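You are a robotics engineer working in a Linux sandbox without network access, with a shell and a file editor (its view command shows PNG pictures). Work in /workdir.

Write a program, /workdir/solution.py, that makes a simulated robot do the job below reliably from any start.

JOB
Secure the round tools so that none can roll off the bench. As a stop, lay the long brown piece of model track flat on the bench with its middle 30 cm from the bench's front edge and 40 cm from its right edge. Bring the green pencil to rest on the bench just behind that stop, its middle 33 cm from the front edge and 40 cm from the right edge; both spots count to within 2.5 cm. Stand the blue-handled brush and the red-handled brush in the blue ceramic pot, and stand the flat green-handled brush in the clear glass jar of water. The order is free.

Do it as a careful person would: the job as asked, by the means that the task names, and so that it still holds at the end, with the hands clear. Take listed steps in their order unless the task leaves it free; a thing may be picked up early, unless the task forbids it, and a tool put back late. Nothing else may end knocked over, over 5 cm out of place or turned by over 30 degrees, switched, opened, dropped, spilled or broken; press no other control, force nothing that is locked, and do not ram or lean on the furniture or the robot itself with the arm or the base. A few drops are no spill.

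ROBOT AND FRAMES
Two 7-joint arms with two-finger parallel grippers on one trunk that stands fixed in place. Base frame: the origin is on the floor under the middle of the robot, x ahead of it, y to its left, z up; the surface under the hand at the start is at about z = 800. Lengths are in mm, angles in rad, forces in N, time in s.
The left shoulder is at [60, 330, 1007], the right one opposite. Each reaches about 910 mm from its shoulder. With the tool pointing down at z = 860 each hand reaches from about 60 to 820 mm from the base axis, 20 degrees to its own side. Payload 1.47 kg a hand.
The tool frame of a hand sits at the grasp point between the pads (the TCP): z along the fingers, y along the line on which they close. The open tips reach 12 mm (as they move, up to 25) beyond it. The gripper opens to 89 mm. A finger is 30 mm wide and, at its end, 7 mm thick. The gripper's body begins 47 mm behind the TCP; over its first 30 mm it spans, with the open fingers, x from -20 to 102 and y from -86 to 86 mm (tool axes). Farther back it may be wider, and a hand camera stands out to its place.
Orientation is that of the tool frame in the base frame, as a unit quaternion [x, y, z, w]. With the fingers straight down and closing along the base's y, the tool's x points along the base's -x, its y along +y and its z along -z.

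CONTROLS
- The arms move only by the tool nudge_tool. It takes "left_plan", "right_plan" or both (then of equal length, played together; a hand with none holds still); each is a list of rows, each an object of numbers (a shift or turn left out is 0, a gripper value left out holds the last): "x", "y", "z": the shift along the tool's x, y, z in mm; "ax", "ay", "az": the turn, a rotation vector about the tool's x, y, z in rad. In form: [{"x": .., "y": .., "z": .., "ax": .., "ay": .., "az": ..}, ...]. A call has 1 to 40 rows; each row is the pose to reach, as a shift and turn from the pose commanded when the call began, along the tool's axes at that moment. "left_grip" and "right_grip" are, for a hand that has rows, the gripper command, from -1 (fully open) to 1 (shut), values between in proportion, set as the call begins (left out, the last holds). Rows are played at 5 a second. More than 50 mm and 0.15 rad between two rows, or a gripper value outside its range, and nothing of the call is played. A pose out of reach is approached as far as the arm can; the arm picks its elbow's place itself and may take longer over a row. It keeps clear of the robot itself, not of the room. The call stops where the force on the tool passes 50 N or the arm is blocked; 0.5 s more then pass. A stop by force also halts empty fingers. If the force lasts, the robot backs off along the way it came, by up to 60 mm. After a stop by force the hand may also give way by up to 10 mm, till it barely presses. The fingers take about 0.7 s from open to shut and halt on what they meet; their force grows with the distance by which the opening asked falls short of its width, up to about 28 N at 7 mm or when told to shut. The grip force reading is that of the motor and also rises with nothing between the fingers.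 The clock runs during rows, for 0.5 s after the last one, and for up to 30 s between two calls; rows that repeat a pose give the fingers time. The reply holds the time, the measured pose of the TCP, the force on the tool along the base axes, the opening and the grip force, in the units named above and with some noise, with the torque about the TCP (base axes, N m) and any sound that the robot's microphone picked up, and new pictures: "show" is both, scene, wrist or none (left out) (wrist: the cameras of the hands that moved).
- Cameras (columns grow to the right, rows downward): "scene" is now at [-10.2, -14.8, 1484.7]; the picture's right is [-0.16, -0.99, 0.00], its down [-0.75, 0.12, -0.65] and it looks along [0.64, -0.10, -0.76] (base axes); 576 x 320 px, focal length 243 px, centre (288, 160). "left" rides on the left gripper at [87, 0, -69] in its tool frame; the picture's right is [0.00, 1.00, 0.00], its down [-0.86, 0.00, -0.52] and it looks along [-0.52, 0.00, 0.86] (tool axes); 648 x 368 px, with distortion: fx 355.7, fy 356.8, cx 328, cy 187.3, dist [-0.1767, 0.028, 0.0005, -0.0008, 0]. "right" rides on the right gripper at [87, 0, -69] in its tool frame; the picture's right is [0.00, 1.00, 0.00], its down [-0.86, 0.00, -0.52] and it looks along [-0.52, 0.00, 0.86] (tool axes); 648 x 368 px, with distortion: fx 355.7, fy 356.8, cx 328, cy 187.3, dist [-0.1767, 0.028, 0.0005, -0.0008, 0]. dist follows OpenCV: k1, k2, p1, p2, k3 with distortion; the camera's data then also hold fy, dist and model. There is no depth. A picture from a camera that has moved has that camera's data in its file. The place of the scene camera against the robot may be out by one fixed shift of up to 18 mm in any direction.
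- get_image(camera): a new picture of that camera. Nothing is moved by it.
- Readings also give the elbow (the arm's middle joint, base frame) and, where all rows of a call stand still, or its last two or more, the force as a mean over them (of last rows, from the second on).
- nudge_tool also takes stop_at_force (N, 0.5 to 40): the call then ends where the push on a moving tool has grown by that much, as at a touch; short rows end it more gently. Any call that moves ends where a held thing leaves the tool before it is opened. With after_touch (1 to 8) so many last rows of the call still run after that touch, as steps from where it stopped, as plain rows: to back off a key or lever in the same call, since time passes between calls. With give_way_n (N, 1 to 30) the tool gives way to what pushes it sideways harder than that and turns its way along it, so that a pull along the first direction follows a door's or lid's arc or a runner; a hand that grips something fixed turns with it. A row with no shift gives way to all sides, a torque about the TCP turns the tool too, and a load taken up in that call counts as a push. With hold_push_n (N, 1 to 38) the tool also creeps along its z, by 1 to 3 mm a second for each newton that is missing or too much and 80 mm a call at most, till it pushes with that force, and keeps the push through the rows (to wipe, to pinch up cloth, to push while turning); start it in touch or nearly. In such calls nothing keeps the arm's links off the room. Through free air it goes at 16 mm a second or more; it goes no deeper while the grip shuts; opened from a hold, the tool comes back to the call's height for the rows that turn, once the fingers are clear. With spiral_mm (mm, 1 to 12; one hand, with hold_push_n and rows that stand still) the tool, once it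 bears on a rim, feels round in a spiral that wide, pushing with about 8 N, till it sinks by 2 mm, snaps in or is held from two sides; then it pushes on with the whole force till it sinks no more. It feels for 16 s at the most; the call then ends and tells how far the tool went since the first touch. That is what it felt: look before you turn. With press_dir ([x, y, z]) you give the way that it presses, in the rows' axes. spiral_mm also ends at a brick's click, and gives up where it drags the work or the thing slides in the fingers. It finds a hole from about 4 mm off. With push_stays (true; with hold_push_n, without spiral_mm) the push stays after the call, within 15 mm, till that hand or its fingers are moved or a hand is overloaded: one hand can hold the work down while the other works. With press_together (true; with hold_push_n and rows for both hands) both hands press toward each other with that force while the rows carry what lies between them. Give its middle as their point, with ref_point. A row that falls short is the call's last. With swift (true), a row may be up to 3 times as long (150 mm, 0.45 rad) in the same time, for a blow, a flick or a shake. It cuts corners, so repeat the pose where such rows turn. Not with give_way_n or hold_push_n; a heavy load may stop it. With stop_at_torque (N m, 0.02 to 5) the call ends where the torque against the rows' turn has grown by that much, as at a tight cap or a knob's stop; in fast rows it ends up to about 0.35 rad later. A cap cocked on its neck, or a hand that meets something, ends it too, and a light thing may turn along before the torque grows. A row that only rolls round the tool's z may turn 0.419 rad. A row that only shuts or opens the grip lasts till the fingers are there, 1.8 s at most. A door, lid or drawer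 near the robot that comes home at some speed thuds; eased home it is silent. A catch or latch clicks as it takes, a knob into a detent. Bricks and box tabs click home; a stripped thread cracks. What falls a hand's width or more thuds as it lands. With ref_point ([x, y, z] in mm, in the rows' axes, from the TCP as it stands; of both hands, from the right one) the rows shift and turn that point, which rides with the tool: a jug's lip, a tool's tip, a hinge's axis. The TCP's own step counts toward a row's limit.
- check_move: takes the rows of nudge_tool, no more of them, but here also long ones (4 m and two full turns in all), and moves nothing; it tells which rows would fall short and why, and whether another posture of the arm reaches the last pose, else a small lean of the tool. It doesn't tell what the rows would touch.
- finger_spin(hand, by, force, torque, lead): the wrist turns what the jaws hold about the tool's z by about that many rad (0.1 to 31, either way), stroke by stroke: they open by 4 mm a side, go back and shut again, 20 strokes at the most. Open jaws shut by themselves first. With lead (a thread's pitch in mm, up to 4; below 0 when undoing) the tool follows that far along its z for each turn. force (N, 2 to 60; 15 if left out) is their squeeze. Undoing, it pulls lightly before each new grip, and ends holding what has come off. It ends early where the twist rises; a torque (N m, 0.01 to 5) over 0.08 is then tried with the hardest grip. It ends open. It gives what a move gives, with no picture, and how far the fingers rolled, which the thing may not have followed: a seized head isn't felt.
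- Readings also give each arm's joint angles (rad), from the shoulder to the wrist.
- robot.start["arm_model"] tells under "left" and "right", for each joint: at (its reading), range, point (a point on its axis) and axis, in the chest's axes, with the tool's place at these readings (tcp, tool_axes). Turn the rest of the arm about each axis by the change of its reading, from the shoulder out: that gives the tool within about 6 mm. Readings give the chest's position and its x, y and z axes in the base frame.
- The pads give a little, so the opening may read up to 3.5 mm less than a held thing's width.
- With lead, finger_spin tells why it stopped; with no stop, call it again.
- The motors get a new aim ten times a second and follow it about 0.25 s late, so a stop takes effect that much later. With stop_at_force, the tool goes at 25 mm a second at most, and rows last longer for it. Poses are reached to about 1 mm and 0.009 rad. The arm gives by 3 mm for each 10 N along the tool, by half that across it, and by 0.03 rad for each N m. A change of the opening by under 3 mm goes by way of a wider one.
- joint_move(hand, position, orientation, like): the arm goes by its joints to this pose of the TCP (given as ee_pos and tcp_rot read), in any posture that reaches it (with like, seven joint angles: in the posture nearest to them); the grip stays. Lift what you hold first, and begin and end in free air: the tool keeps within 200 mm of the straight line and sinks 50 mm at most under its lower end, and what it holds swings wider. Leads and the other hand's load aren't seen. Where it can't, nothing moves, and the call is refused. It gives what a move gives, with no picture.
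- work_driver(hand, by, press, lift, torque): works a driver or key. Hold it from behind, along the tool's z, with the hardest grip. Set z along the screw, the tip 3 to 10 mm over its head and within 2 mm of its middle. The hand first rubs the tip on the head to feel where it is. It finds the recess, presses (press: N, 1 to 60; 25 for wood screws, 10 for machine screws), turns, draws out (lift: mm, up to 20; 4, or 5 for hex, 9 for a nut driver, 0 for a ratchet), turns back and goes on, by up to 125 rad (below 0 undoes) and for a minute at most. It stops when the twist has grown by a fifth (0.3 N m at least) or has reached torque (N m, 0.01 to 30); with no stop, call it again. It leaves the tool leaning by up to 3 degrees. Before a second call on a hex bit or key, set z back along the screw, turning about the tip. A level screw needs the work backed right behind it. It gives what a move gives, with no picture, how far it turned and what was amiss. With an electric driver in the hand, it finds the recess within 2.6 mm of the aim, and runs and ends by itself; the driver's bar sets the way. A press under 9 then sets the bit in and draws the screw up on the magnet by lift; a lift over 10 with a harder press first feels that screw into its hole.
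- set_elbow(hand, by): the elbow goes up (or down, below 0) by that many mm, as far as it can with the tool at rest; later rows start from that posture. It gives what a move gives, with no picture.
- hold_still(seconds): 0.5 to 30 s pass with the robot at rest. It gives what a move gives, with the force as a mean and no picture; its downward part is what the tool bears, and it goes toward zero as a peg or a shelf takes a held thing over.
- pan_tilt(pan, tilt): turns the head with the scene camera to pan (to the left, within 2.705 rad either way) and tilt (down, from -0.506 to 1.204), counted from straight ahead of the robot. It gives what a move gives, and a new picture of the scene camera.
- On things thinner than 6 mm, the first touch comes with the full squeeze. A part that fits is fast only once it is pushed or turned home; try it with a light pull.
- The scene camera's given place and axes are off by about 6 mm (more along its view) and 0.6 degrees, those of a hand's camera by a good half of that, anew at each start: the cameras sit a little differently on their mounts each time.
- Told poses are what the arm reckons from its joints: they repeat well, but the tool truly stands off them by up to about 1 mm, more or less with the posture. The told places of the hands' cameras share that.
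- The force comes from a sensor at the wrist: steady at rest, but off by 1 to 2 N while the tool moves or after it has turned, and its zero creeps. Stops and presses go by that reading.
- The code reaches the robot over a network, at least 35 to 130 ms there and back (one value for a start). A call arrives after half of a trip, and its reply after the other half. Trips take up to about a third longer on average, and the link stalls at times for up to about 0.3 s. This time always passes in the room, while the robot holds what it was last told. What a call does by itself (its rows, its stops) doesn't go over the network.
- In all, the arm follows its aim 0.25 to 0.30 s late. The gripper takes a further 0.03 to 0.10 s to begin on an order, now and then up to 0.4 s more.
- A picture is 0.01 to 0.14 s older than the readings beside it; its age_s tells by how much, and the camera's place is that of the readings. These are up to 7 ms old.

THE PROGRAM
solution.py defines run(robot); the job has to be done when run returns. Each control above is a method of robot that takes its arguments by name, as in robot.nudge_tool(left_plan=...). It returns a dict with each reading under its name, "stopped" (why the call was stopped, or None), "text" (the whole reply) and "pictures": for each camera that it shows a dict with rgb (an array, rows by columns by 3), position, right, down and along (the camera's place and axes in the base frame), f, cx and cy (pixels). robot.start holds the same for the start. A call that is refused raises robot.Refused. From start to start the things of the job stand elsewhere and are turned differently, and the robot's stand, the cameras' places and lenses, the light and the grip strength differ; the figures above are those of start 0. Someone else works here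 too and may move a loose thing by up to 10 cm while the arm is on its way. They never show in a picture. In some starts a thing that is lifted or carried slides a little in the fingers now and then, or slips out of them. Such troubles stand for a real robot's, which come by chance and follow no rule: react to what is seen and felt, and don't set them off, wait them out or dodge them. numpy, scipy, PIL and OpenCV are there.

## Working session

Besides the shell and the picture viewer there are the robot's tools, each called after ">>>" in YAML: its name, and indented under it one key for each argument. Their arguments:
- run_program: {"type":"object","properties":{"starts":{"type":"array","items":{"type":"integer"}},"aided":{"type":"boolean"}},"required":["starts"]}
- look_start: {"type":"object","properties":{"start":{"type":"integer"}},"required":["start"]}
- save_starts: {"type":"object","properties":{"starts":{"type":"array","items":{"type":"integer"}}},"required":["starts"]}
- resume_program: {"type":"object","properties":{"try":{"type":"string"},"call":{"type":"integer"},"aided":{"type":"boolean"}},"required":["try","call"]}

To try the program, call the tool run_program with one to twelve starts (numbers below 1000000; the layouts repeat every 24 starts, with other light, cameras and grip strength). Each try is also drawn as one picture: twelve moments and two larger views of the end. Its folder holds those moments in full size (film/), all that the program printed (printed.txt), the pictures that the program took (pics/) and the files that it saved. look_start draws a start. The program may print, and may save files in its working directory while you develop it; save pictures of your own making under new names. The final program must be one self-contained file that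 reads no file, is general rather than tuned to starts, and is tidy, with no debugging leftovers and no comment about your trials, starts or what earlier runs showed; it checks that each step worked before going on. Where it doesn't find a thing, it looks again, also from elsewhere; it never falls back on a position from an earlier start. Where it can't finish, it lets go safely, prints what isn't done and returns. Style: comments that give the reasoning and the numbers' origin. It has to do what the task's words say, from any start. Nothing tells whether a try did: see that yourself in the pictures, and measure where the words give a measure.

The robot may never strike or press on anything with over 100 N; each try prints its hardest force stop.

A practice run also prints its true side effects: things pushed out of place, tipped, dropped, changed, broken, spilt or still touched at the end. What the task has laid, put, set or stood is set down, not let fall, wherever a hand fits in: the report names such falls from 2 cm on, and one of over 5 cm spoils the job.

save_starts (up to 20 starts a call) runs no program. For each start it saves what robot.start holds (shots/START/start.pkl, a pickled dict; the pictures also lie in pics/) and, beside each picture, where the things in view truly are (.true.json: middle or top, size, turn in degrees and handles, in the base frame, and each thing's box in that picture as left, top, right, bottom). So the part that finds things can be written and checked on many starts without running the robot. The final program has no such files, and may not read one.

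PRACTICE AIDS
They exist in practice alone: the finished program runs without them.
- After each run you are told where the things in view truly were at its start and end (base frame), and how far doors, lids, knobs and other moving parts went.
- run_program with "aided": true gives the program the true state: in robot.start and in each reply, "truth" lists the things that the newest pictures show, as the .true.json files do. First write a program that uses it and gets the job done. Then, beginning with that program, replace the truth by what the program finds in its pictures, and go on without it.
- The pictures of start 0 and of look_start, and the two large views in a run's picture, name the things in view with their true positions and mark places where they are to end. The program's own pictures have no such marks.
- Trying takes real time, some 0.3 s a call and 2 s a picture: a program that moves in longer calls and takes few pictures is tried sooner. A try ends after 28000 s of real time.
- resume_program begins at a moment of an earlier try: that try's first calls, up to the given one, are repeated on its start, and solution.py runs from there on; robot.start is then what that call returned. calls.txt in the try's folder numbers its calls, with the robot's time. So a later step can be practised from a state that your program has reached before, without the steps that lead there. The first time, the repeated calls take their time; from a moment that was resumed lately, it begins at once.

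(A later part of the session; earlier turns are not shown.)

View /workdir/dev/m.png

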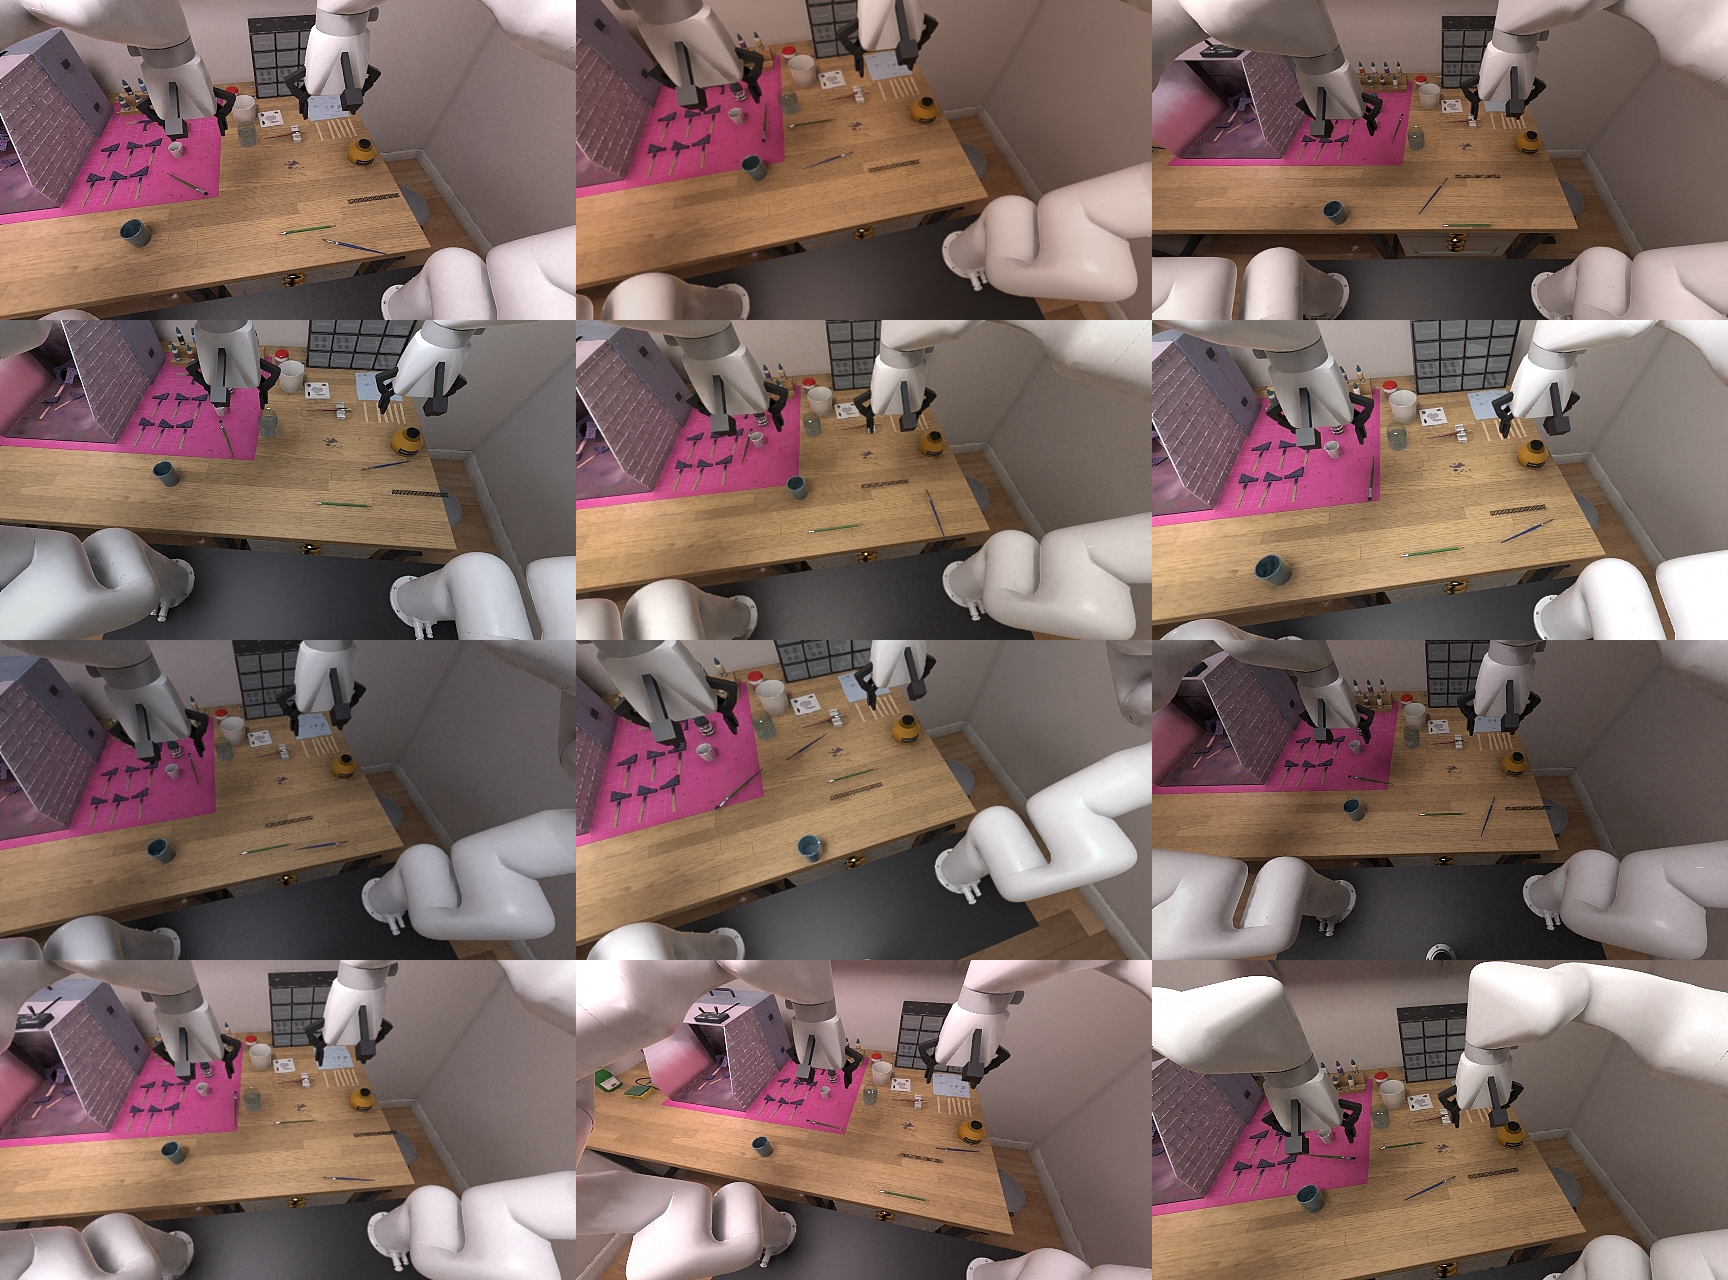

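```bash
cd /workdir; cat > dev/lib0.py <<'E'
import numpy as np, cv2, pickle, time
from scipy.spatial.transform import Rotation as Rot
np.set_printoptions(precision=3, suppress=True, linewidth=160)
def unit(v):
    v=np.asarray(v,float); return v/np.linalg.norm(v)
def pose(p,R):
    T=np.eye(4); T[:3,:3]=R; T[:3,3]=p; return T
def tool_R(az,tilt=0.0):
    """camera side toward azimuth az; tilt>0 swings the fingers toward az (camera up)"""
    h=np.array([np.cos(az),np.sin(az),0]); u=np.array([0,0,1.])
    x=h*np.cos(tilt)+u*np.sin(tilt); z=h*np.sin(tilt)-u*np.cos(tilt)
    return np.c_[x,np.cross(z,x),z]
class Bot:
    def __init__(s,robot):
        s.r=robot; s.last=robot.start; s.n=0
    def T(s,h):
        return pose(s.last[h+'_ee_pos'],Rot.from_quat(s.last[h+'_tcp_rot']).as_matrix())
    def rows(s,h,Ts,step=45,rstep=0.14):
        T0=s.T(h); rows=[]; A=T0
        for B in Ts:
            rv=Rot.from_matrix(A[:3,:3].T@B[:3,:3]).as_rotvec()
            n=max(1,int(np.ceil(max(np.linalg.norm(B[:3,3]-A[:3,3])/step,np.linalg.norm(rv)/rstep))))
            for i in range(1,n+1):
                p=A[:3,3]+(B[:3,3]-A[:3,3])*i/n; R=A[:3,:3]@Rot.from_rotvec(rv*i/n).as_matrix()
                d=T0[:3,:3].T@(p-T0[:3,3]); w=Rot.from_matrix(T0[:3,:3].T@R).as_rotvec()
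                rows.append(dict(zip(('x','y','z','ax','ay','az'),map(float,[*d,*w]))))
            A=B
        return rows
    def move(s,h,Ts,grip=None,step=45,rstep=0.14,hold=0,**kw):
        if not isinstance(Ts,list): Ts=[Ts]
        rows=s.rows(h,Ts,step,rstep); rows+=[rows[-1]]*hold
        if grip is not None: kw[h+'_grip']=grip
        s.last=s.r.nudge_tool(**{h+'_plan':rows[:40]},**kw)
        T=s.T(h); e=T[:3,3]-Ts[-1][:3,3]; er=Rot.from_matrix(T[:3,:3].T@Ts[-1][:3,:3]).magnitude()
        print('move',h,len(rows),'t',s.last['t'],'p',T[:3,3],'err',e,round(er,3),'w',s.last[h+'_grip_width'],'F',s.last[h+'_force'],'q',s.last[h+'_joint angles'],'stop',s.last['stopped'])
        return s.last
    def snap(s,cam,tag=''):
        r=s.r.get_image(camera=cam); s.n+=1
        pickle.dump(r,open(f'snap_{s.n:02d}_{cam}_{tag}.pkl','wb')); return r
def truth(r):
    return {t['name']:t for t in r['truth']}
E
cat > dev/e1.py <<'E'
def run(robot):
    b=Bot(robot)
    print(robot.start['truth'])
    print([m for m in dir(robot) if not m.startswith('_')])
    tr=truth(robot.start)
    def look(h,name,hgt,az=np.pi,tilt=0.3):
        c=np.array(tr[name]['centre']); R=tool_R(az,tilt)
        al=R@np.array([-0.52,0,0.86]); p=c-al*hgt-R@np.array([87,0,-69])
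        r=robot.check_move(**{h+'_plan':b.rows(h,[pose(p,R)],500,3)})
        print('check',r)
        b.move(h,pose(p,R)); r=b.snap(h,name.replace(' ','_'))
        return r
    r=look('right','stubby paintbrush',230,tilt=0.0)
    print(r.keys()); print(r['text']); print(r['truth'])
    look('right','long model track',220,tilt=0.3)
    look('right','round paintbrush',220,tilt=0.3)
    look('right','pencil',220,tilt=0.3)
    b.move('right',pose([330,-330,1100],tool_R(np.pi)))
    look('left','rinse jar',260,tilt=0.0)
    look('left','flat paintbrush',220,tilt=0.3)
    look('left','stick pot',220,tilt=0.3)
    b.move('left',b.T('left'),grip=1.0,hold=3); b.snap('left','shut')
    for g in (0.8,0.6,0.4,0.0):
        b.move('left',b.T('left'),grip=g,hold=3)
    print(b.last['text'])
E
cat dev/lib0.py dev/e1.py > solution.py
```

```text
(no output)
```

>>> run_program:
  starts: [0]
  aided: true

```text
start 0: the program ran to its end; ended at 32 s after 28 calls; force stops 0; side effects: none; picture: runs/003_start0/film.png
truly, at the start (base frame, mm): long model track middle [367.0, -349.0, 802.0], turned -90.0 degrees; hobby bench middle [668.0, 547.0, 400.0], turned -90.0 degrees; pencil middle [292.0, -112.0, 804.0], turned -90.0 degrees; round paintbrush middle [223.0, -232.0, 804.0], turned 68.0 degrees; stick pot middle [339.0, 364.0, 833.0], turned 9.0 degrees; stubby paintbrush middle [700.0, -105.0, 812.0], turned -90.0 degrees; flat paintbrush middle [517.0, 258.0, 806.0], turned -128.0 degrees; rinse jar middle [693.0, 41.0, 842.0], turned 81.0 degrees; shaker cup middle [550.0, -370.0, 865.0], slid to -0.0 (shut 0.0, open 4.0)
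truly, at the end (base frame, mm): long model track middle [367.0, -349.0, 802.0], turned -90.0 degrees; hobby bench middle [668.0, 547.0, 400.0], turned -90.0 degrees; pencil middle [292.0, -112.0, 804.0], turned -90.0 degrees; round paintbrush middle [223.0, -232.0, 804.0], turned 68.0 degrees; stick pot middle [339.0, 364.0, 833.0], turned 9.0 degrees; stubby paintbrush middle [700.0, -105.0, 812.0], turned -90.0 degrees; flat paintbrush middle [517.0, 258.0, 806.0], turned -128.0 degrees; rinse jar middle [693.0, 41.0, 842.0], turned 81.0 degrees; left-hand brick wing wall middle [545.0, 426.0, 806.0], turned -87.0 degrees; right-hand brick wing wall middle [540.0, 495.0, 806.0], turned -93.0 degrees; shaker cup middle [550.0, -370.0, 865.0], slid to -0.0 (shut 0.0, open 4.0); right-hand stone wing wall middle [545.0, 568.0, 806.0], turned -88.0 degrees; mixing cup middle [665.0, 305.0, 823.0], turned -90.0 degrees; paint shaker middle [550.0, -370.0, 828.0], turned -90.0 degrees; left-hand brick wing wall middle [692.0, 412.0, 806.0], turned -92.0 degrees; right-hand stone wing wall middle [691.0, 477.0, 806.0], turned -87.0 degrees
truly, parts that move: shaker cup slides from 0 (shut) to 4 (open) mm: -0 at the start, -0 to -0 on the way, -0 at the end
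'size': [56.0, 136.0, 9.0], 'yaw': -93.0, 'tilt': 0, 'foot_top_z': [802.0, 811.0]}, {'name': 'right-hand stone wing wall', 'centre': [691.0, 477.0, 806.0], 'size': [56.0, 136.0, 9.0], 'yaw': -87.0, 'tilt': 0, 'foot_top_z': [802.0, 811.0]}, {'name': 'shaker cup', 'centre': [550.0, -370.0, 865.0], 'moves': 'slides', 'axis': [0.0, 0.0, -1.0], 'now': -0.0, 'shut_open': [0.0, 4.0]}, {'name': 'right-hand stone wing wall', 'centre': [545.0, 568.0, 806.0], 'size': [56.0, 136.0, 9.0], 'yaw': -88.0, 'tilt': 0, 'foot_top_z': [802.0, 811.0]}, {'name': 'paint shaker', 'centre': [550.0, -370.0, 828.0], 'size': [100.0, 100.0, 56.0], 'yaw': -90.0, 'tilt': 0, 'foot_top_z': [800.0, 856.0]}], 'pictures': {}}
move left 5 t 22.1 p [348.7 363.9 957.8] err [ 0.355 -0.1    1.871] 0.006 w 88.9 F [-0.3, 0.4, -0.1] q [-1.806, 1.002, 2.068, 2.325, -0.663, 1.733, -2.496] stop None
move left 4 t 25.1 p [348.  364.7 958. ] err [-0.7  0.8  0.2] 0.006 w 0.0 F [-0.2, -0.1, 0.3] q [-1.806, 1.002, 2.066, 2.323, -0.661, 1.738, -2.498] stop None
move left 4 t 26.9 p [348.  364.7 957.9] err [ 0.   0.  -0.1] 0.0 w 7.9 F [0.0, 0.1, 0.1] q [-1.806, 1.0, 2.066, 2.321, -0.661, 1.738, -2.498] stop None
move left 4 t 28.7 p [348.  364.7 957.9] err [0. 0. 0.] 0.0 w 18.0 F [-0.1, 0.1, 0.2] q [-1.806, 1.0, 2.066, 2.321, -0.661, 1.738, -2.498] stop None
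move left 4 t 30.4 p [348.  364.7 957.9] err [0. 0. 0.] 0.0 w 26.6 F [-0.1, 0.0, 0.2] q [-1.806, 1.0, 2.066, 2.321, -0.661, 1.738, -2.498] stop None
move left 4 t 32.0 p [348.  364.7 957.9] err [0. 0. 0.] 0.0 w 44.6 F [0.0, 0.0, 0.0] q [-1.806, 1.0, 2.066, 2.321, -0.661, 1.738, -2.498] stop None
t: 32.0
left_ee_pos: [348.0, 364.7, 957.9]
left_tcp_rot: [-0.001, 0.989, 0.002, -0.15]
left_force: [0.0, 0.0, 0.0]
left_mean force: [0.03, 0.1, 0.0]
left_wrist_torque: [-0.01, 0.0, 0.0]
left_grip_width: 44.6
left_gripper_force: 0.1
left_joint angles: [-1.806, 1.0, 2.066, 2.321, -0.661, 1.738, -2.498]
left_elbow: [50.0, 568.1, 1186.0]
right_ee_pos: [329.3, -330.9, 1099.1]
right_tcp_rot: [0.003, 1.0, 0.002, 0.0]
right_force: [0.2, 0.4, -0.4]
right_mean force: [0.13, 0.48, -0.32]
right_wrist_torque: [-0.06, 0.04, -0.01]
right_grip_width: 88.9
right_gripper_force: 0.0
right_joint angles: [0.747, -0.82, -0.445, 2.244, -0.318, 1.66, -2.733]
right_elbow: [-58.0, -469.9, 1241.1]
left joints allow a turn about the tool's z of: [1.222, -6.109]
chest position: [-0.1, -0.1, 1007.1]
chest axes: [[1.0, 0.0, 0.0], [0.0, 1.0, 0.0], [0.0, 0.0, 1.0]]
head pan, tilt: [-0.161, 0.864]
```

```bash
cd /workdir; ls runs/003_start0 runs/003_start0/*/; grep -v "^\[{" runs/003_start0/printed.txt | cut -c1-420 | head -70; cat runs/003_start0/calls.txt | cut -c1-150 | head -8
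```

```text
runs/003_start0:
calls.txt
film
film.png
pics
printed.txt
snap_01_right_stubby_paintbrush.pkl
snap_02_right_long_model_track.pkl
snap_03_right_round_paintbrush.pkl
snap_04_right_pencil.pkl
snap_05_left_rinse_jar.pkl
snap_06_left_flat_paintbrush.pkl
snap_07_left_stick_pot.pkl
snap_08_left_shut.pkl
solution.py

runs/003_start0/film/:
00_0s.png
01_6s.png
02_6s.png
03_13s.png
04_13s.png
05_19s.png
06_19s.png
07_25s.png
08_25s.png
09_30s.png
10_30s.png
11_32s.png

runs/003_start0/pics/:
000_left.json
000_left.png
000_right.json
000_right.png
000_scene.json
000_scene.png
003_right.json
003_right.png
007_right.json
007_right.png
010_right.json
010_right.png
013_right.json
013_right.png
018_left.json
018_left.png
022_left.json
022_left.png
025_left.json
025_left.png
028_left.json
028_left.png
['Refused', 'start']
check {'stopped': None, 'text': 'every row is in reach', 'every row is in reach': '', 'truth': [{'name': 'long model track', 'centre': [367.0, -349.0, 802.0], 'size': [174.0, 16.0, 4.0], 'yaw': -90.0, 'tilt': 0, 'foot_top_z': [800.0, 804.0]}, {'name': 'hobby bench', 'centre': [668.0, 547.0, 400.0], 'size': [1995.0, 956.0, 800.0], 'yaw': -90.0, 'tilt': 0, 'foot_top_z': [0.0, 800.0]}, {'name': 'pencil', 'centre': [292.
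move right 9 t 3.3 p [ 667.2 -105.   941.5] err [-0.2  0.   0.7] 0.002 w 88.9 F [0.1, 0.3, -0.1] q [0.716, 0.735, -0.59, 1.171, 0.393, 1.346, -2.979] stop None
dict_keys(['stopped', 'text', 'taken', 'truth', 'pictures'])
taken
check {'stopped': None, 'text': 'every row is in reach', 'every row is in reach': '', 'truth': [{'name': 'long model track', 'centre': [367.0, -349.0, 802.0], 'size': [174.0, 16.0, 4.0], 'yaw': -90.0, 'tilt': 0, 'foot_top_z': [800.0, 804.0]}, {'name': 'hobby bench', 'centre': [668.0, 547.0, 400.0], 'size': [1995.0, 956.0, 800.0], 'yaw': -90.0, 'tilt': 0, 'foot_top_z': [0.0, 800.0]}, {'name': 'pencil', 'centre': [292.
move right 9 t 5.9 p [ 375.6 -349.3  925.6] err [-0.745 -0.3    0.671] 0.004 w 88.9 F [0.2, 0.4, -0.6] q [0.763, -0.316, -0.761, 2.363, -0.204, 1.319, -3.002] stop None
check {'stopped': None, 'text': 'every row is in reach', 'every row is in reach': '', 'truth': [{'name': 'long model track', 'centre': [367.0, -349.0, 802.0], 'size': [174.0, 16.0, 4.0], 'yaw': -90.0, 'tilt': 0, 'foot_top_z': [800.0, 804.0]}, {'name': 'hobby bench', 'centre': [668.0, 547.0, 400.0], 'size': [1995.0, 956.0, 800.0], 'yaw': -90.0, 'tilt': 0, 'foot_top_z': [0.0, 800.0]}, {'name': 'pencil', 'centre': [292.
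move right 5 t 8.7 p [ 234.1 -231.8  926.4] err [ 1.755  0.2   -0.529] 0.007 w 88.9 F [-0.2, -0.2, -0.8] q [0.826, -0.752, -0.393, 2.724, -0.106, 1.396, -2.543] stop None
check {'stopped': None, 'text': 'every row is in reach', 'every row is in reach': '', 'truth': [{'name': 'long model track', 'centre': [367.0, -349.0, 802.0], 'size': [174.0, 16.0, 4.0], 'yaw': -90.0, 'tilt': 0, 'foot_top_z': [800.0, 804.0]}, {'name': 'hobby bench', 'centre': [668.0, 547.0, 400.0], 'size': [1995.0, 956.0, 800.0], 'yaw': -90.0, 'tilt': 0, 'foot_top_z': [0.0, 800.0]}, {'name': 'pencil', 'centre': [292.
move right 4 t 10.5 p [ 300.9 -112.   927.1] err [-0.445  0.     0.171] 0.005 w 88.9 F [-0.2, 0.1, -0.4] q [1.011, -0.265, -0.368, 2.396, 0.091, 1.234, -2.52] stop None
move right 7 t 12.7 p [ 329.  -331.  1099.2] err [-1.  -1.  -0.8] 0.01 w 88.9 F [0.2, 0.3, 0.3] q [0.747, -0.824, -0.445, 2.246, -0.316, 1.658, -2.733] stop None
check {'stopped': None, 'text': 'every row is in reach', 'every row is in reach': '', 'truth': [{'name': 'long model track', 'centre': [367.0, -349.0, 802.0], 'size': [174.0, 16.0, 4.0], 'yaw': -90.0, 'tilt': 0, 'foot_top_z': [800.0, 804.0]}, {'name': 'hobby bench', 'centre': [668.0, 547.0, 400.0], 'size': [1995.0, 956.0, 800.0], 'yaw': -90.0, 'tilt': 0, 'foot_top_z': [0.0, 800.0]}, {'name': 'pencil', 'centre': [292.
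move left 8 t 15.8 p [644.9  41.4 997.8] err [0.1 0.4 1.2] 0.003 w 88.9 F [-0.1, 0.1, 0.0] q [0.62, 0.714, -0.305, 0.96, 0.201, 1.494, -2.772] stop None
check {'stopped': None, 'text': 'every row is in reach', 'every row is in reach': '', 'truth': [{'name': 'long model track', 'centre': [367.0, -349.0, 802.0], 'size': [174.0, 16.0, 4.0], 'yaw': -90.0, 'tilt': 0, 'foot_top_z': [800.0, 804.0]}, {'name': 'hobby bench', 'centre': [668.0, 547.0, 400.0], 'size': [1995.0, 956.0, 800.0], 'yaw': -90.0, 'tilt': 0, 'foot_top_z': [0.0, 800.0]}, {'name': 'pencil', 'centre': [292.
move left 6 t 18.7 p [526.5 257.6 926.8] err [ 0.155 -0.4   -2.129] 0.006 w 88.9 F [-0.1, 0.0, 0.3] q [0.34, 0.286, -0.229, 1.77, 0.094, 1.388, -3.061] stop None
check {'stopped': None, 'text': 'every row is in reach', 'every row is in reach': '', 'truth': [{'name': 'long model track', 'centre': [367.0, -349.0, 802.0], 'size': [174.0, 16.0, 4.0], 'yaw': -90.0, 'tilt': 0, 'foot_top_z': [800.0, 804.0]}, {'name': 'hobby bench', 'centre': [668.0, 547.0, 400.0], 'size': [1995.0, 956.0, 800.0], 'yaw': -90.0, 'tilt': 0, 'foot_top_z': [0.0, 800.0]}, {'name': 'pencil', 'centre': [292.
move left 5 t 22.1 p [348.7 363.9 957.8] err [ 0.355 -0.1    1.871] 0.006 w 88.9 F [-0.3, 0.4, -0.1] q [-1.806, 1.002, 2.068, 2.325, -0.663, 1.733, -2.496] stop None
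move left 4 t 25.1 p [348.  364.7 958. ] err [-0.7  0.8  0.2] 0.006 w 0.0 F [-0.2, -0.1, 0.3] q [-1.806, 1.002, 2.066, 2.323, -0.661, 1.738, -2.498] stop None
move left 4 t 26.9 p [348.  364.7 957.9] err [ 0.   0.  -0.1] 0.0 w 7.9 F [0.0, 0.1, 0.1] q [-1.806, 1.0, 2.066, 2.321, -0.661, 1.738, -2.498] stop None
move left 4 t 28.7 p [348.  364.7 957.9] err [0. 0. 0.] 0.0 w 18.0 F [-0.1, 0.1, 0.2] q [-1.806, 1.0, 2.066, 2.321, -0.661, 1.738, -2.498] stop None
move left 4 t 30.4 p [348.  364.7 957.9] err [0. 0. 0.] 0.0 w 26.6 F [-0.1, 0.0, 0.2] q [-1.806, 1.0, 2.066, 2.321, -0.661, 1.738, -2.498] stop None
move left 4 t 32.0 p [348.  364.7 957.9] err [0. 0. 0.] 0.0 w 44.6 F [0.0, 0.0, 0.0] q [-1.806, 1.0, 2.066, 2.321, -0.661, 1.738, -2.498] stop None
t: 32.0
left_ee_pos: [348.0, 364.7, 957.9]
left_tcp_rot: [-0.001, 0.989, 0.002, -0.15]
left_force: [0.0, 0.0, 0.0]
left_mean force: [0.03, 0.1, 0.0]
left_wrist_torque: [-0.01, 0.0, 0.0]
left_grip_width: 44.6
left_gripper_force: 0.1
left_joint angles: [-1.806, 1.0, 2.066, 2.321, -0.661, 1.738, -2.498]
left_elbow: [50.0, 568.1, 1186.0]
right_ee_pos: [329.3, -330.9, 1099.1]
right_tcp_rot: [0.003, 1.0, 0.002, 0.0]
right_force: [0.2, 0.4, -0.4]
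right_mean force: [0.13, 0.48, -0.32]
right_wrist_torque: [-0.06, 0.04, -0.01]
right_grip_width: 88.9
right_gripper_force: 0.0
right_joint angles: [0.747, -0.82, -0.445, 2.244, -0.318, 1.66, -2.733]
right_elbow: [-58.0, -469.9, 1241.1]
left joints allow a turn about the tool's z of: [1.222, -6.109]
chest position: [-0.1, -0.1, 1007.1]
chest axes: [[1.0, 0.0, 0.0], [0.0, 1.0, 0.0], [0.0, 0.0, 1.0]]
head pan, tilt: [-0.161, 0.864]
1 0.1 s check_move
2 3.3 s nudge_tool
3 3.4 s get_image
4 3.5 s check_move
5 5.9 s nudge_tool
6 6.0 s get_image
7 6.1 s check_move
8 8.7 s nudge_tool
```

```bash
cd /workdir; cat > dev/mont.py <<'E'
import sys,cv2,numpy as np
out=sys.argv[1]; cols=int(sys.argv[2]); fs=sys.argv[3:]
ims=[cv2.imread(f) for f in fs]
H=max(i.shape[0] for i in ims); W=max(i.shape[1] for i in ims)
t=[]
for f,i in zip(fs,ims):
    c=np.zeros((H,W,3),np.uint8); c[:i.shape[0],:i.shape[1]]=i
    cv2.putText(c,'/'.join(f.split('/')[-3:]).replace('/pics','')[:-4],(4,14),0,0.45,(0,255,255),1); t.append(c)
while len(t)%cols: t.append(np.zeros((H,W,3),np.uint8))
cv2.imwrite(out,np.vstack([np.hstack(t[i:i+cols]) for i in range(0,len(t),cols)]))
E
python3 dev/mont.py dev/m.png 2 runs/003_start0/pics/0{03,07,10,13}_right.png runs/003_start0/pics/0{18,22,25,28}_left.png
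```

```text
(no output)
```

View /workdir/dev/m.png

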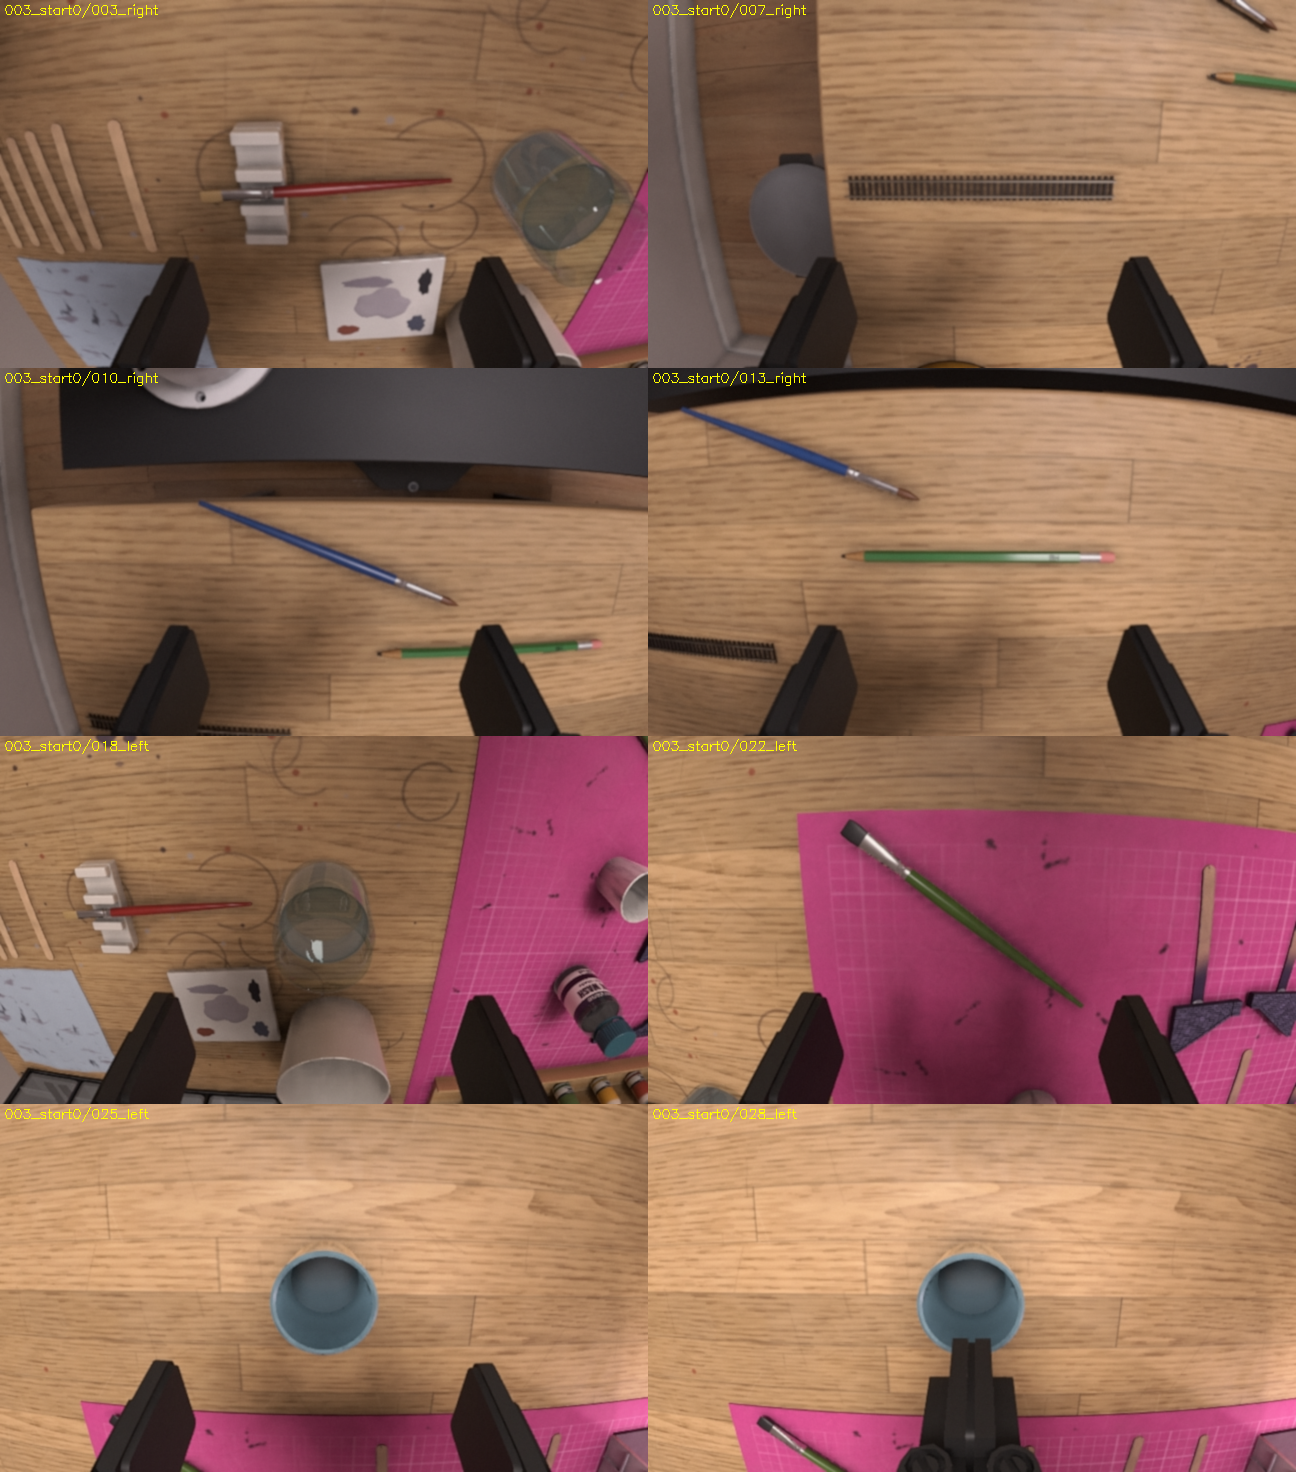

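View /workdir/runs/003_start0/film.png

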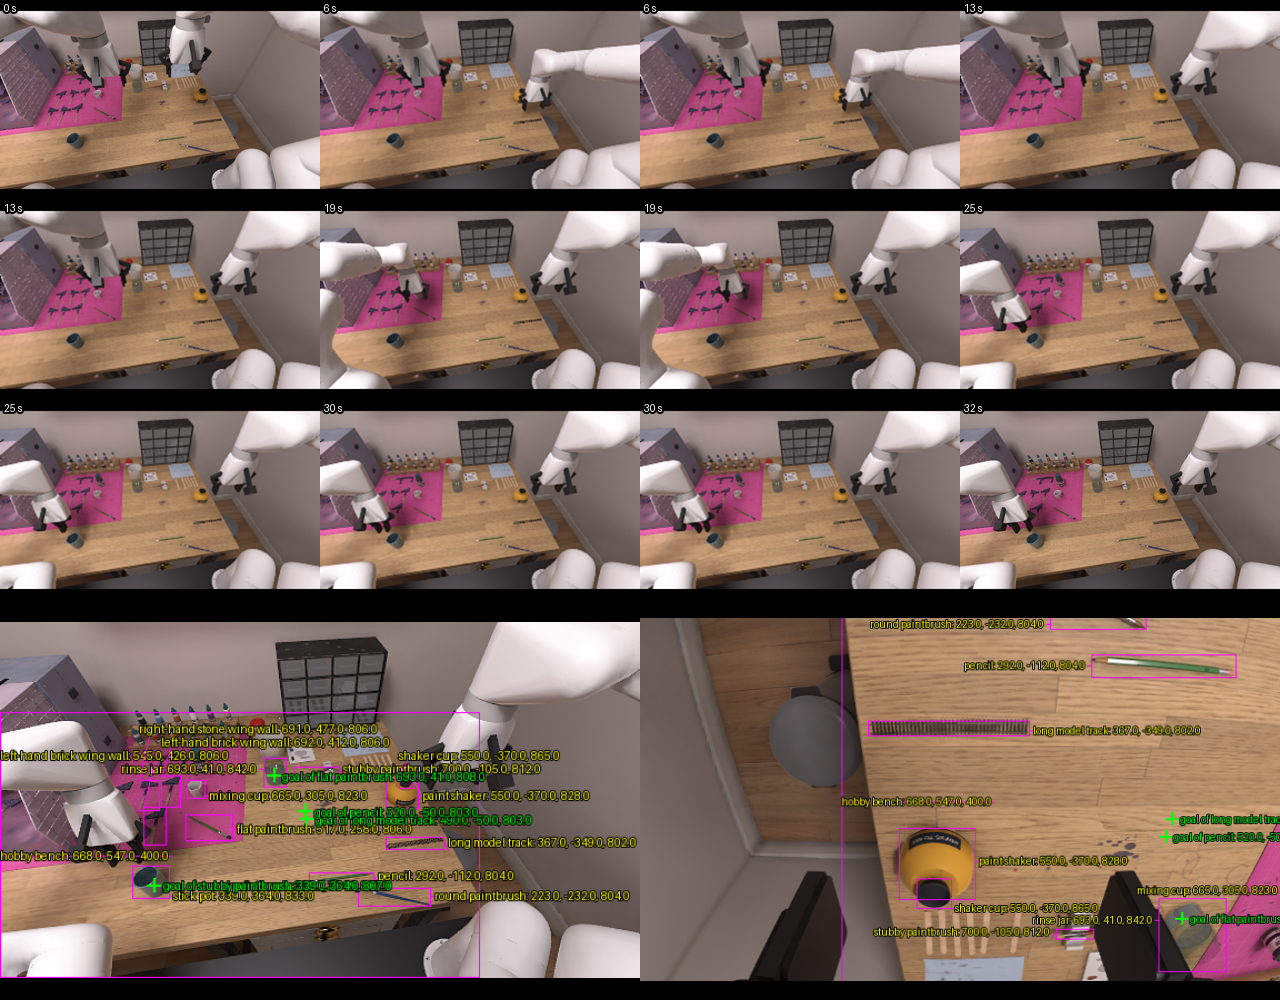

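```bash
cd /workdir; cat > dev/e2.py <<'E'
def run(robot):
    b=Bot(robot); h='right'
    tr=truth(robot.start)
    b.move('left',pose([300,480,1150],tool_R(np.pi)))
    for grip,az,tilt in [(1,np.pi/2+.3,0),(0.4,np.pi/2+.3,0),(1,np.pi/2+.3,0.26),(1,np.pi/2+.3,0.52),(1,np.pi/2+.3,0.78),(1,np.pi/2+.3,-0.26),(1,np.pi/2+.3,-0.45)]:
        R=tool_R(az,tilt)
        b.move(h,pose([480,-100,845],R),grip=grip,hold=2)
        b.move(h,pose([480,-100,805],R),step=2,stop_at_force=4)
        r=robot.hold_still(seconds=0.5); b.last=r
        print('TOUCH',grip,tilt,r[h+'_ee_pos'],r[h+'_force'],r[h+'_wrist_torque'])
        b.move(h,pose([480,-100,850],R))
    # stubby
    c=np.array(tr['stubby paintbrush']['centre'])
    a=0.6; R=tool_R(np.pi/2,a)
    g=c+[0,-8,1]
    p=g-R@[0,0,16]
    b.move(h,pose(p+[0,0,120],R),grip=0.3); b.snap(h,'pre')
    b.move(h,pose(p+[0,0,30],R)); b.snap(h,'pre2')
    b.move(h,pose(p,R),step=5,stop_at_force=5); b.snap(h,'at')
    b.move(h,pose(p,R),grip=1,hold=4); print(b.last['text'])
    b.move(h,pose(p+[0,0,100],R),step=20); r=b.snap(h,'held'); print(truth(r).get('stubby paintbrush'))
    pot=np.array(tr['stick pot']['centre'])
    # brush frame in tool
    d=R.T@np.array([0,-np.cos(.122),np.sin(.122)]); foot=R.T@(c-p)-85*d
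    print('d',d,'foot',foot)
    def at(footp,az,lean):
        ang=np.arctan2(-d[0],-d[2])   # angle of brush from -z tool
        Rr=tool_R(az,ang-lean)
        print('dir',Rr@d)
        return pose(footp-Rr@foot,Rr)
    az=1.3; u=np.array([np.cos(az),np.sin(az),0])
    P=np.array([pot[0],pot[1],0])
    b.move(h,at(P+[0,0,900]-u*200,az,0.3)); b.snap(h,'far')
    b.move(h,at(P+[0,0,885],az,0.2)); r=b.snap(h,'over'); print(truth(r).get('stubby paintbrush'));b.snap('scene','over')
    b.move(h,[at(P+[0,0,850]-u*5,az,0.25),at(P+[0,0,820]-u*12,az,0.4)],step=10,rstep=0.05,stop_at_force=4); r=b.snap(h,'in'); print(truth(r).get('stubby paintbrush'))
    b.move(h,[at(P+[0,0,798]-u*12,az,0.4)],step=2,stop_at_force=3); r=b.snap(h,'in'); print(truth(r).get('stubby paintbrush'),truth(r).get('stick pot'))
    T=b.T(h); print('foot at',T[:3,:3]@foot+T[:3,3])
    b.move(h,T,grip=0.6,hold=4); r=b.snap(h,'rel'); print(truth(r).get('stubby paintbrush'))
    b.move(h,T@pose([0,0,-80],np.eye(3)),step=15); r=b.snap(h,'back'); print(truth(r).get('stubby paintbrush'))
    b.snap('scene','end')
E
cat dev/lib0.py dev/e2.py > solution.py
```

```text
(no output)
```

>>> run_program:
  starts: [0]
  aided: true

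```text
start 0: the program ran to its end; ended at 74 s after 52 calls; force stops 0; side effects: none; picture: runs/004_start0/film.png
truly, at the start (base frame, mm): long model track middle [367.0, -349.0, 802.0], turned -90.0 degrees; hobby bench middle [668.0, 547.0, 400.0], turned -90.0 degrees; pencil middle [292.0, -112.0, 804.0], turned -90.0 degrees; round paintbrush middle [223.0, -232.0, 804.0], turned 68.0 degrees; stick pot middle [339.0, 364.0, 833.0], turned 9.0 degrees; stubby paintbrush middle [700.0, -105.0, 812.0], turned -90.0 degrees; flat paintbrush middle [517.0, 258.0, 806.0], turned -128.0 degrees; rinse jar middle [693.0, 41.0, 842.0], turned 81.0 degrees; shaker cup middle [550.0, -370.0, 865.0], slid to -0.0 (shut 0.0, open 4.0)
truly, at the end (base frame, mm): long model track middle [367.0, -349.0, 802.0], turned -90.0 degrees; hobby bench middle [668.0, 547.0, 400.0], turned -90.0 degrees; pencil middle [292.0, -112.0, 804.0], turned -90.0 degrees; round paintbrush middle [223.0, -232.0, 804.0], turned 68.0 degrees; stick pot middle [339.0, 364.0, 833.0], turned 9.0 degrees; stubby paintbrush middle [315.0, 279.0, 838.0], turned -105.0 degrees; flat paintbrush middle [517.0, 258.0, 806.0], turned -128.0 degrees; rinse jar middle [693.0, 41.0, 842.0], turned 81.0 degrees; left-hand brick wing wall middle [545.0, 426.0, 806.0], turned -87.0 degrees; mixing cup middle [665.0, 305.0, 823.0], turned -90.0 degrees; right-hand brick wing wall middle [540.0, 495.0, 806.0], turned -93.0 degrees
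truly, parts that move: shaker cup slides from 0 (shut) to 4 (open) mm: -0 at the start, -0 to -0 on the way, -0 at the end; second bench drawer unit drawer slides from 0 (shut) to 475 (open) mm: 0 at the start, 0 to 0 on the way, 0 at the end
sh', 'centre': [700.0, -103.0, 906.0], 'size': [170.0, 9.0, 9.0], 'yaw': -90.0, 'tilt': 7, 'foot_top_z': [891.0, 921.0]}
d [-0.75   0.    -0.661] foot [69.829 -0.    77.518]
dir [-0.263 -0.949  0.172]
move right 11 t 62.9 p [257.9  76.7 928. ] err [-0.847  1.78  -1.707] 0.002 w 8.3 F [0.1, 0.0, 0.0] q [0.778, -0.274, 0.38, 2.634, 0.668, 0.269, -0.733] stop None
dir [-0.267 -0.961  0.073]
move right 5 t 65.4 p [313.3 263.8 904.4] err [ 1.713 -1.455 -0.174] 0.006 w 8.3 F [-0.2, -0.3, 0.4] q [0.918, 0.372, 0.258, 2.056, 0.079, 0.086, -0.243] stop None
{'name': 'stubby paintbrush', 'centre': [317.0, 277.0, 889.0], 'size': [170.0, 9.0, 9.0], 'yaw': -106.0, 'tilt': 4, 'foot_top_z': [878.0, 900.0]}
dir [-0.265 -0.956  0.123]
dir [-0.258 -0.928  0.27 ]
move right 7 t 67.9 p [309.9 261.4 874.6] err [-0.064  1.992 15.056] 0.138 w 8.3 F [0.1, -0.1, -0.2] q [0.967, 0.421, 0.209, 2.04, 0.054, 0.108, -0.222] stop stopped in row 6 (right hand): the force on the tool changed by as much as was asked; the commanded pose now lies on the row's line, as far along as the tool got
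{'name': 'stubby paintbrush', 'centre': [313.0, 274.0, 860.0], 'size': [170.0, 9.0, 9.0], 'yaw': -105.0, 'tilt': 12, 'foot_top_z': [838.0, 883.0]}
dir [-0.258 -0.928  0.27 ]
move right 19 t 70.0 p [310.4 260.8 867.2] err [ 0.436  1.392 29.656] 0.097 w 8.3 F [0.0, 0.3, 0.1] q [0.991, 0.435, 0.182, 2.012, 0.037, 0.159, -0.204] stop stopped in row 7 (right hand): the force on the tool changed by as much as was asked; the commanded pose now lies on the row's line, as far along as the tool got
{'name': 'stubby paintbrush', 'centre': [314.0, 273.0, 853.0], 'size': [170.0, 9.0, 9.0], 'yaw': -105.0, 'tilt': 13, 'foot_top_z': [830.0, 876.0]} {'name': 'stick pot', 'centre': [339.0, 364.0, 833.0], 'size': [58.0, 57.0, 65.0], 'yaw': 9.0, 'tilt': 0, 'foot_top_z': [800.0, 865.0]}
foot at [337.173 357.058 837.154]
move right 5 t 71.9 p [310.3 261.  867.5] err [-0.1  0.2  0.3] 0.003 w 17.3 F [0.3, 0.3, -0.2] q [0.991, 0.435, 0.182, 2.012, 0.037, 0.159, -0.202] stop None
{'name': 'stubby paintbrush', 'centre': [315.0, 279.0, 838.0], 'size': [170.0, 9.0, 9.0], 'yaw': -105.0, 'tilt': 26, 'foot_top_z': [796.0, 879.0]}
move right 6 t 73.9 p [299.3 221.2 935.5] err [ 0.325  0.3   -0.092] 0.005 w 17.3 F [0.3, 0.0, -0.5] q [0.916, 0.192, 0.244, 2.131, 0.103, 0.29, -0.25] stop None
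{'name': 'stubby paintbrush', 'centre': [315.0, 279.0, 838.0], 'size': [170.0, 9.0, 9.0], 'yaw': -105.0, 'tilt': 26, 'foot_top_z': [796.0, 879.0]}
```

```bash
cd /workdir; grep -A1 TOUCH runs/004_start0/printed.txt | grep TOUCH| cut -c1-200; sed -n 29,60p runs/004_start0/printed.txt | cut -c1-250; ls runs/004_start0/pics/*right.png | tr '\n' ' '; python3 dev/mont.py dev/m.png 2 $(ls runs/004_start0/pics/*right.png | sed -n 2,7p)
```

```text
TOUCH 1 0 [480.3, -100.0, 824.0] [0.5, -0.3, 0.5] [0.03, 0.08, 0.0]
TOUCH 0.4 0 [480.7, -99.8, 824.7] [0.5, -0.3, -0.2] [0.05, 0.08, 0.0]
TOUCH 1 0.26 [480.0, -99.9, 826.9] [-0.5, -0.1, 0.4] [0.01, -0.05, -0.02]
TOUCH 1 0.52 [480.7, -99.8, 828.4] [-0.3, 0.0, 0.2] [-0.01, -0.01, 0.0]
TOUCH 1 0.78 [480.5, -100.4, 827.7] [0.0, -0.2, 0.3] [-0.01, 0.0, 0.0]
TOUCH 1 -0.26 [480.6, -99.8, 826.8] [0.6, 0.1, 0.2] [-0.01, 0.09, -0.02]
TOUCH 1 -0.45 [480.8, -99.4, 828.1] [-0.2, -0.2, 0.5] [0.04, -0.01, 0.0]
move right 1 t 50.0 p [ 479.3 -101.1  849.6] err [-0.7 -1.1 -0.4] 0.008 w 0.0 F [-0.1, 0.0, 0.0] q [1.045, 0.318, -0.403, 2.042, -0.351, 0.993, -1.0] stop None
move right 8 t 53.0 p [ 700.  -121.   946.9] err [0.    1.034 0.695] 0.006 w 31.0 F [-2.6, -1.9, -0.9] q [0.237, 0.668, -0.157, 1.269, 0.744, 1.23, -1.721] stop None
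move right 3 t 54.5 p [ 699.5 -122.   856. ] err [-0.5    0.034 -0.205] 0.002 w 31.0 F [-2.5, -1.6, -1.4] q [0.255, 0.766, -0.162, 1.354, 0.817, 1.094, -1.847] stop None
move right 6 t 56.5 p [ 700.3 -122.4  828.5] err [ 0.3   -0.366  2.295] 0.001 w 31.3 F [-1.1, -0.4, 3.8] q [0.246, 0.81, -0.147, 1.36, 0.831, 1.056, -1.878] stop None
move right 5 t 58.2 p [ 701.1 -122.7  828.6] err [ 1.1   -0.666  2.395] 0.002 w 8.6 F [-1.5, -1.2, 6.5] q [0.244, 0.81, -0.145, 1.358, 0.831, 1.054, -1.88] stop None
t: 58.2
left_ee_pos: [299.3, 480.0, 1149.9]
left_tcp_rot: [0.001, 1.0, 0.0, 0.0]
left_force: [-0.1, -0.2, 0.1]
left_mean force: [-0.04, -0.05, 0.05]
left_wrist_torque: [0.03, -0.02, 0.0]
left_grip_width: 88.9
left_gripper_force: 0.1
left_joint angles: [0.96, -1.07, -0.635, 1.983, -0.625, 2.044, -2.84]
left_elbow: [-50.1, 541.8, 1185.0]
right_ee_pos: [701.1, -122.7, 828.6]
right_tcp_rot: [0.675, 0.676, 0.21, -0.209]
right_force: [-1.5, -1.2, 6.5]
right_mean force: [-1.67, -1.26, 6.59]
right_wrist_torque: [0.01, 0.06, 0.01]
right_grip_width: 8.6
right_gripper_force: 28.1
right_joint angles: [0.244, 0.81, -0.145, 1.358, 0.831, 1.054, -1.88]
right_elbow: [303.1, -277.0, 1171.1]
right joints allow a turn about the tool's z of: [5.061, -1.222]
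chest position: [-0.3, -0.1, 1007.1]
chest axes: [[1.0, 0.0, 0.0002], [0.0, 1.0, 0.0], [-0.0002, 0.0, 1.0]]
head pan, tilt: [-0.161, 0.864]
move right 5 t 59.9 p [ 699.7 -121.5  921.7] err [-0.3    0.534 -4.505] 0.008 w 8.6 F [-0.2, 0.0, -0.3] q [0.237, 0.696, -0.155, 1.292, 0.756, 1.201, -1.747] stop None
{'name': 'stubby paintbrush', 'centre': [700.0, -103.0, 906.0], 'size': [170.0, 9.0, 9.0], 'yaw': -90.0, 'tilt': 7, 'foot_top_z': [891.0, 921.0]}
d [-0.75   0.    -0.661] foot [69.829 -0.    77.518]
dir [-0.263 -0.949  0.172]
runs/004_start0/pics/000_right.png runs/004_start0/pics/039_right.png runs/004_start0/pics/042_right.png runs/004_start0/pics/044_right.png runs/004_start0/pics/048_right.png runs/004_start0/pics/050_right.png runs/004_start0/pics/053_right.png runs/004_start0/pics/056_right.png runs/004_start0/pics/058_right.png runs/004_start0/pics/061_right.png runs/004_start0/pics/063_right.png 
```

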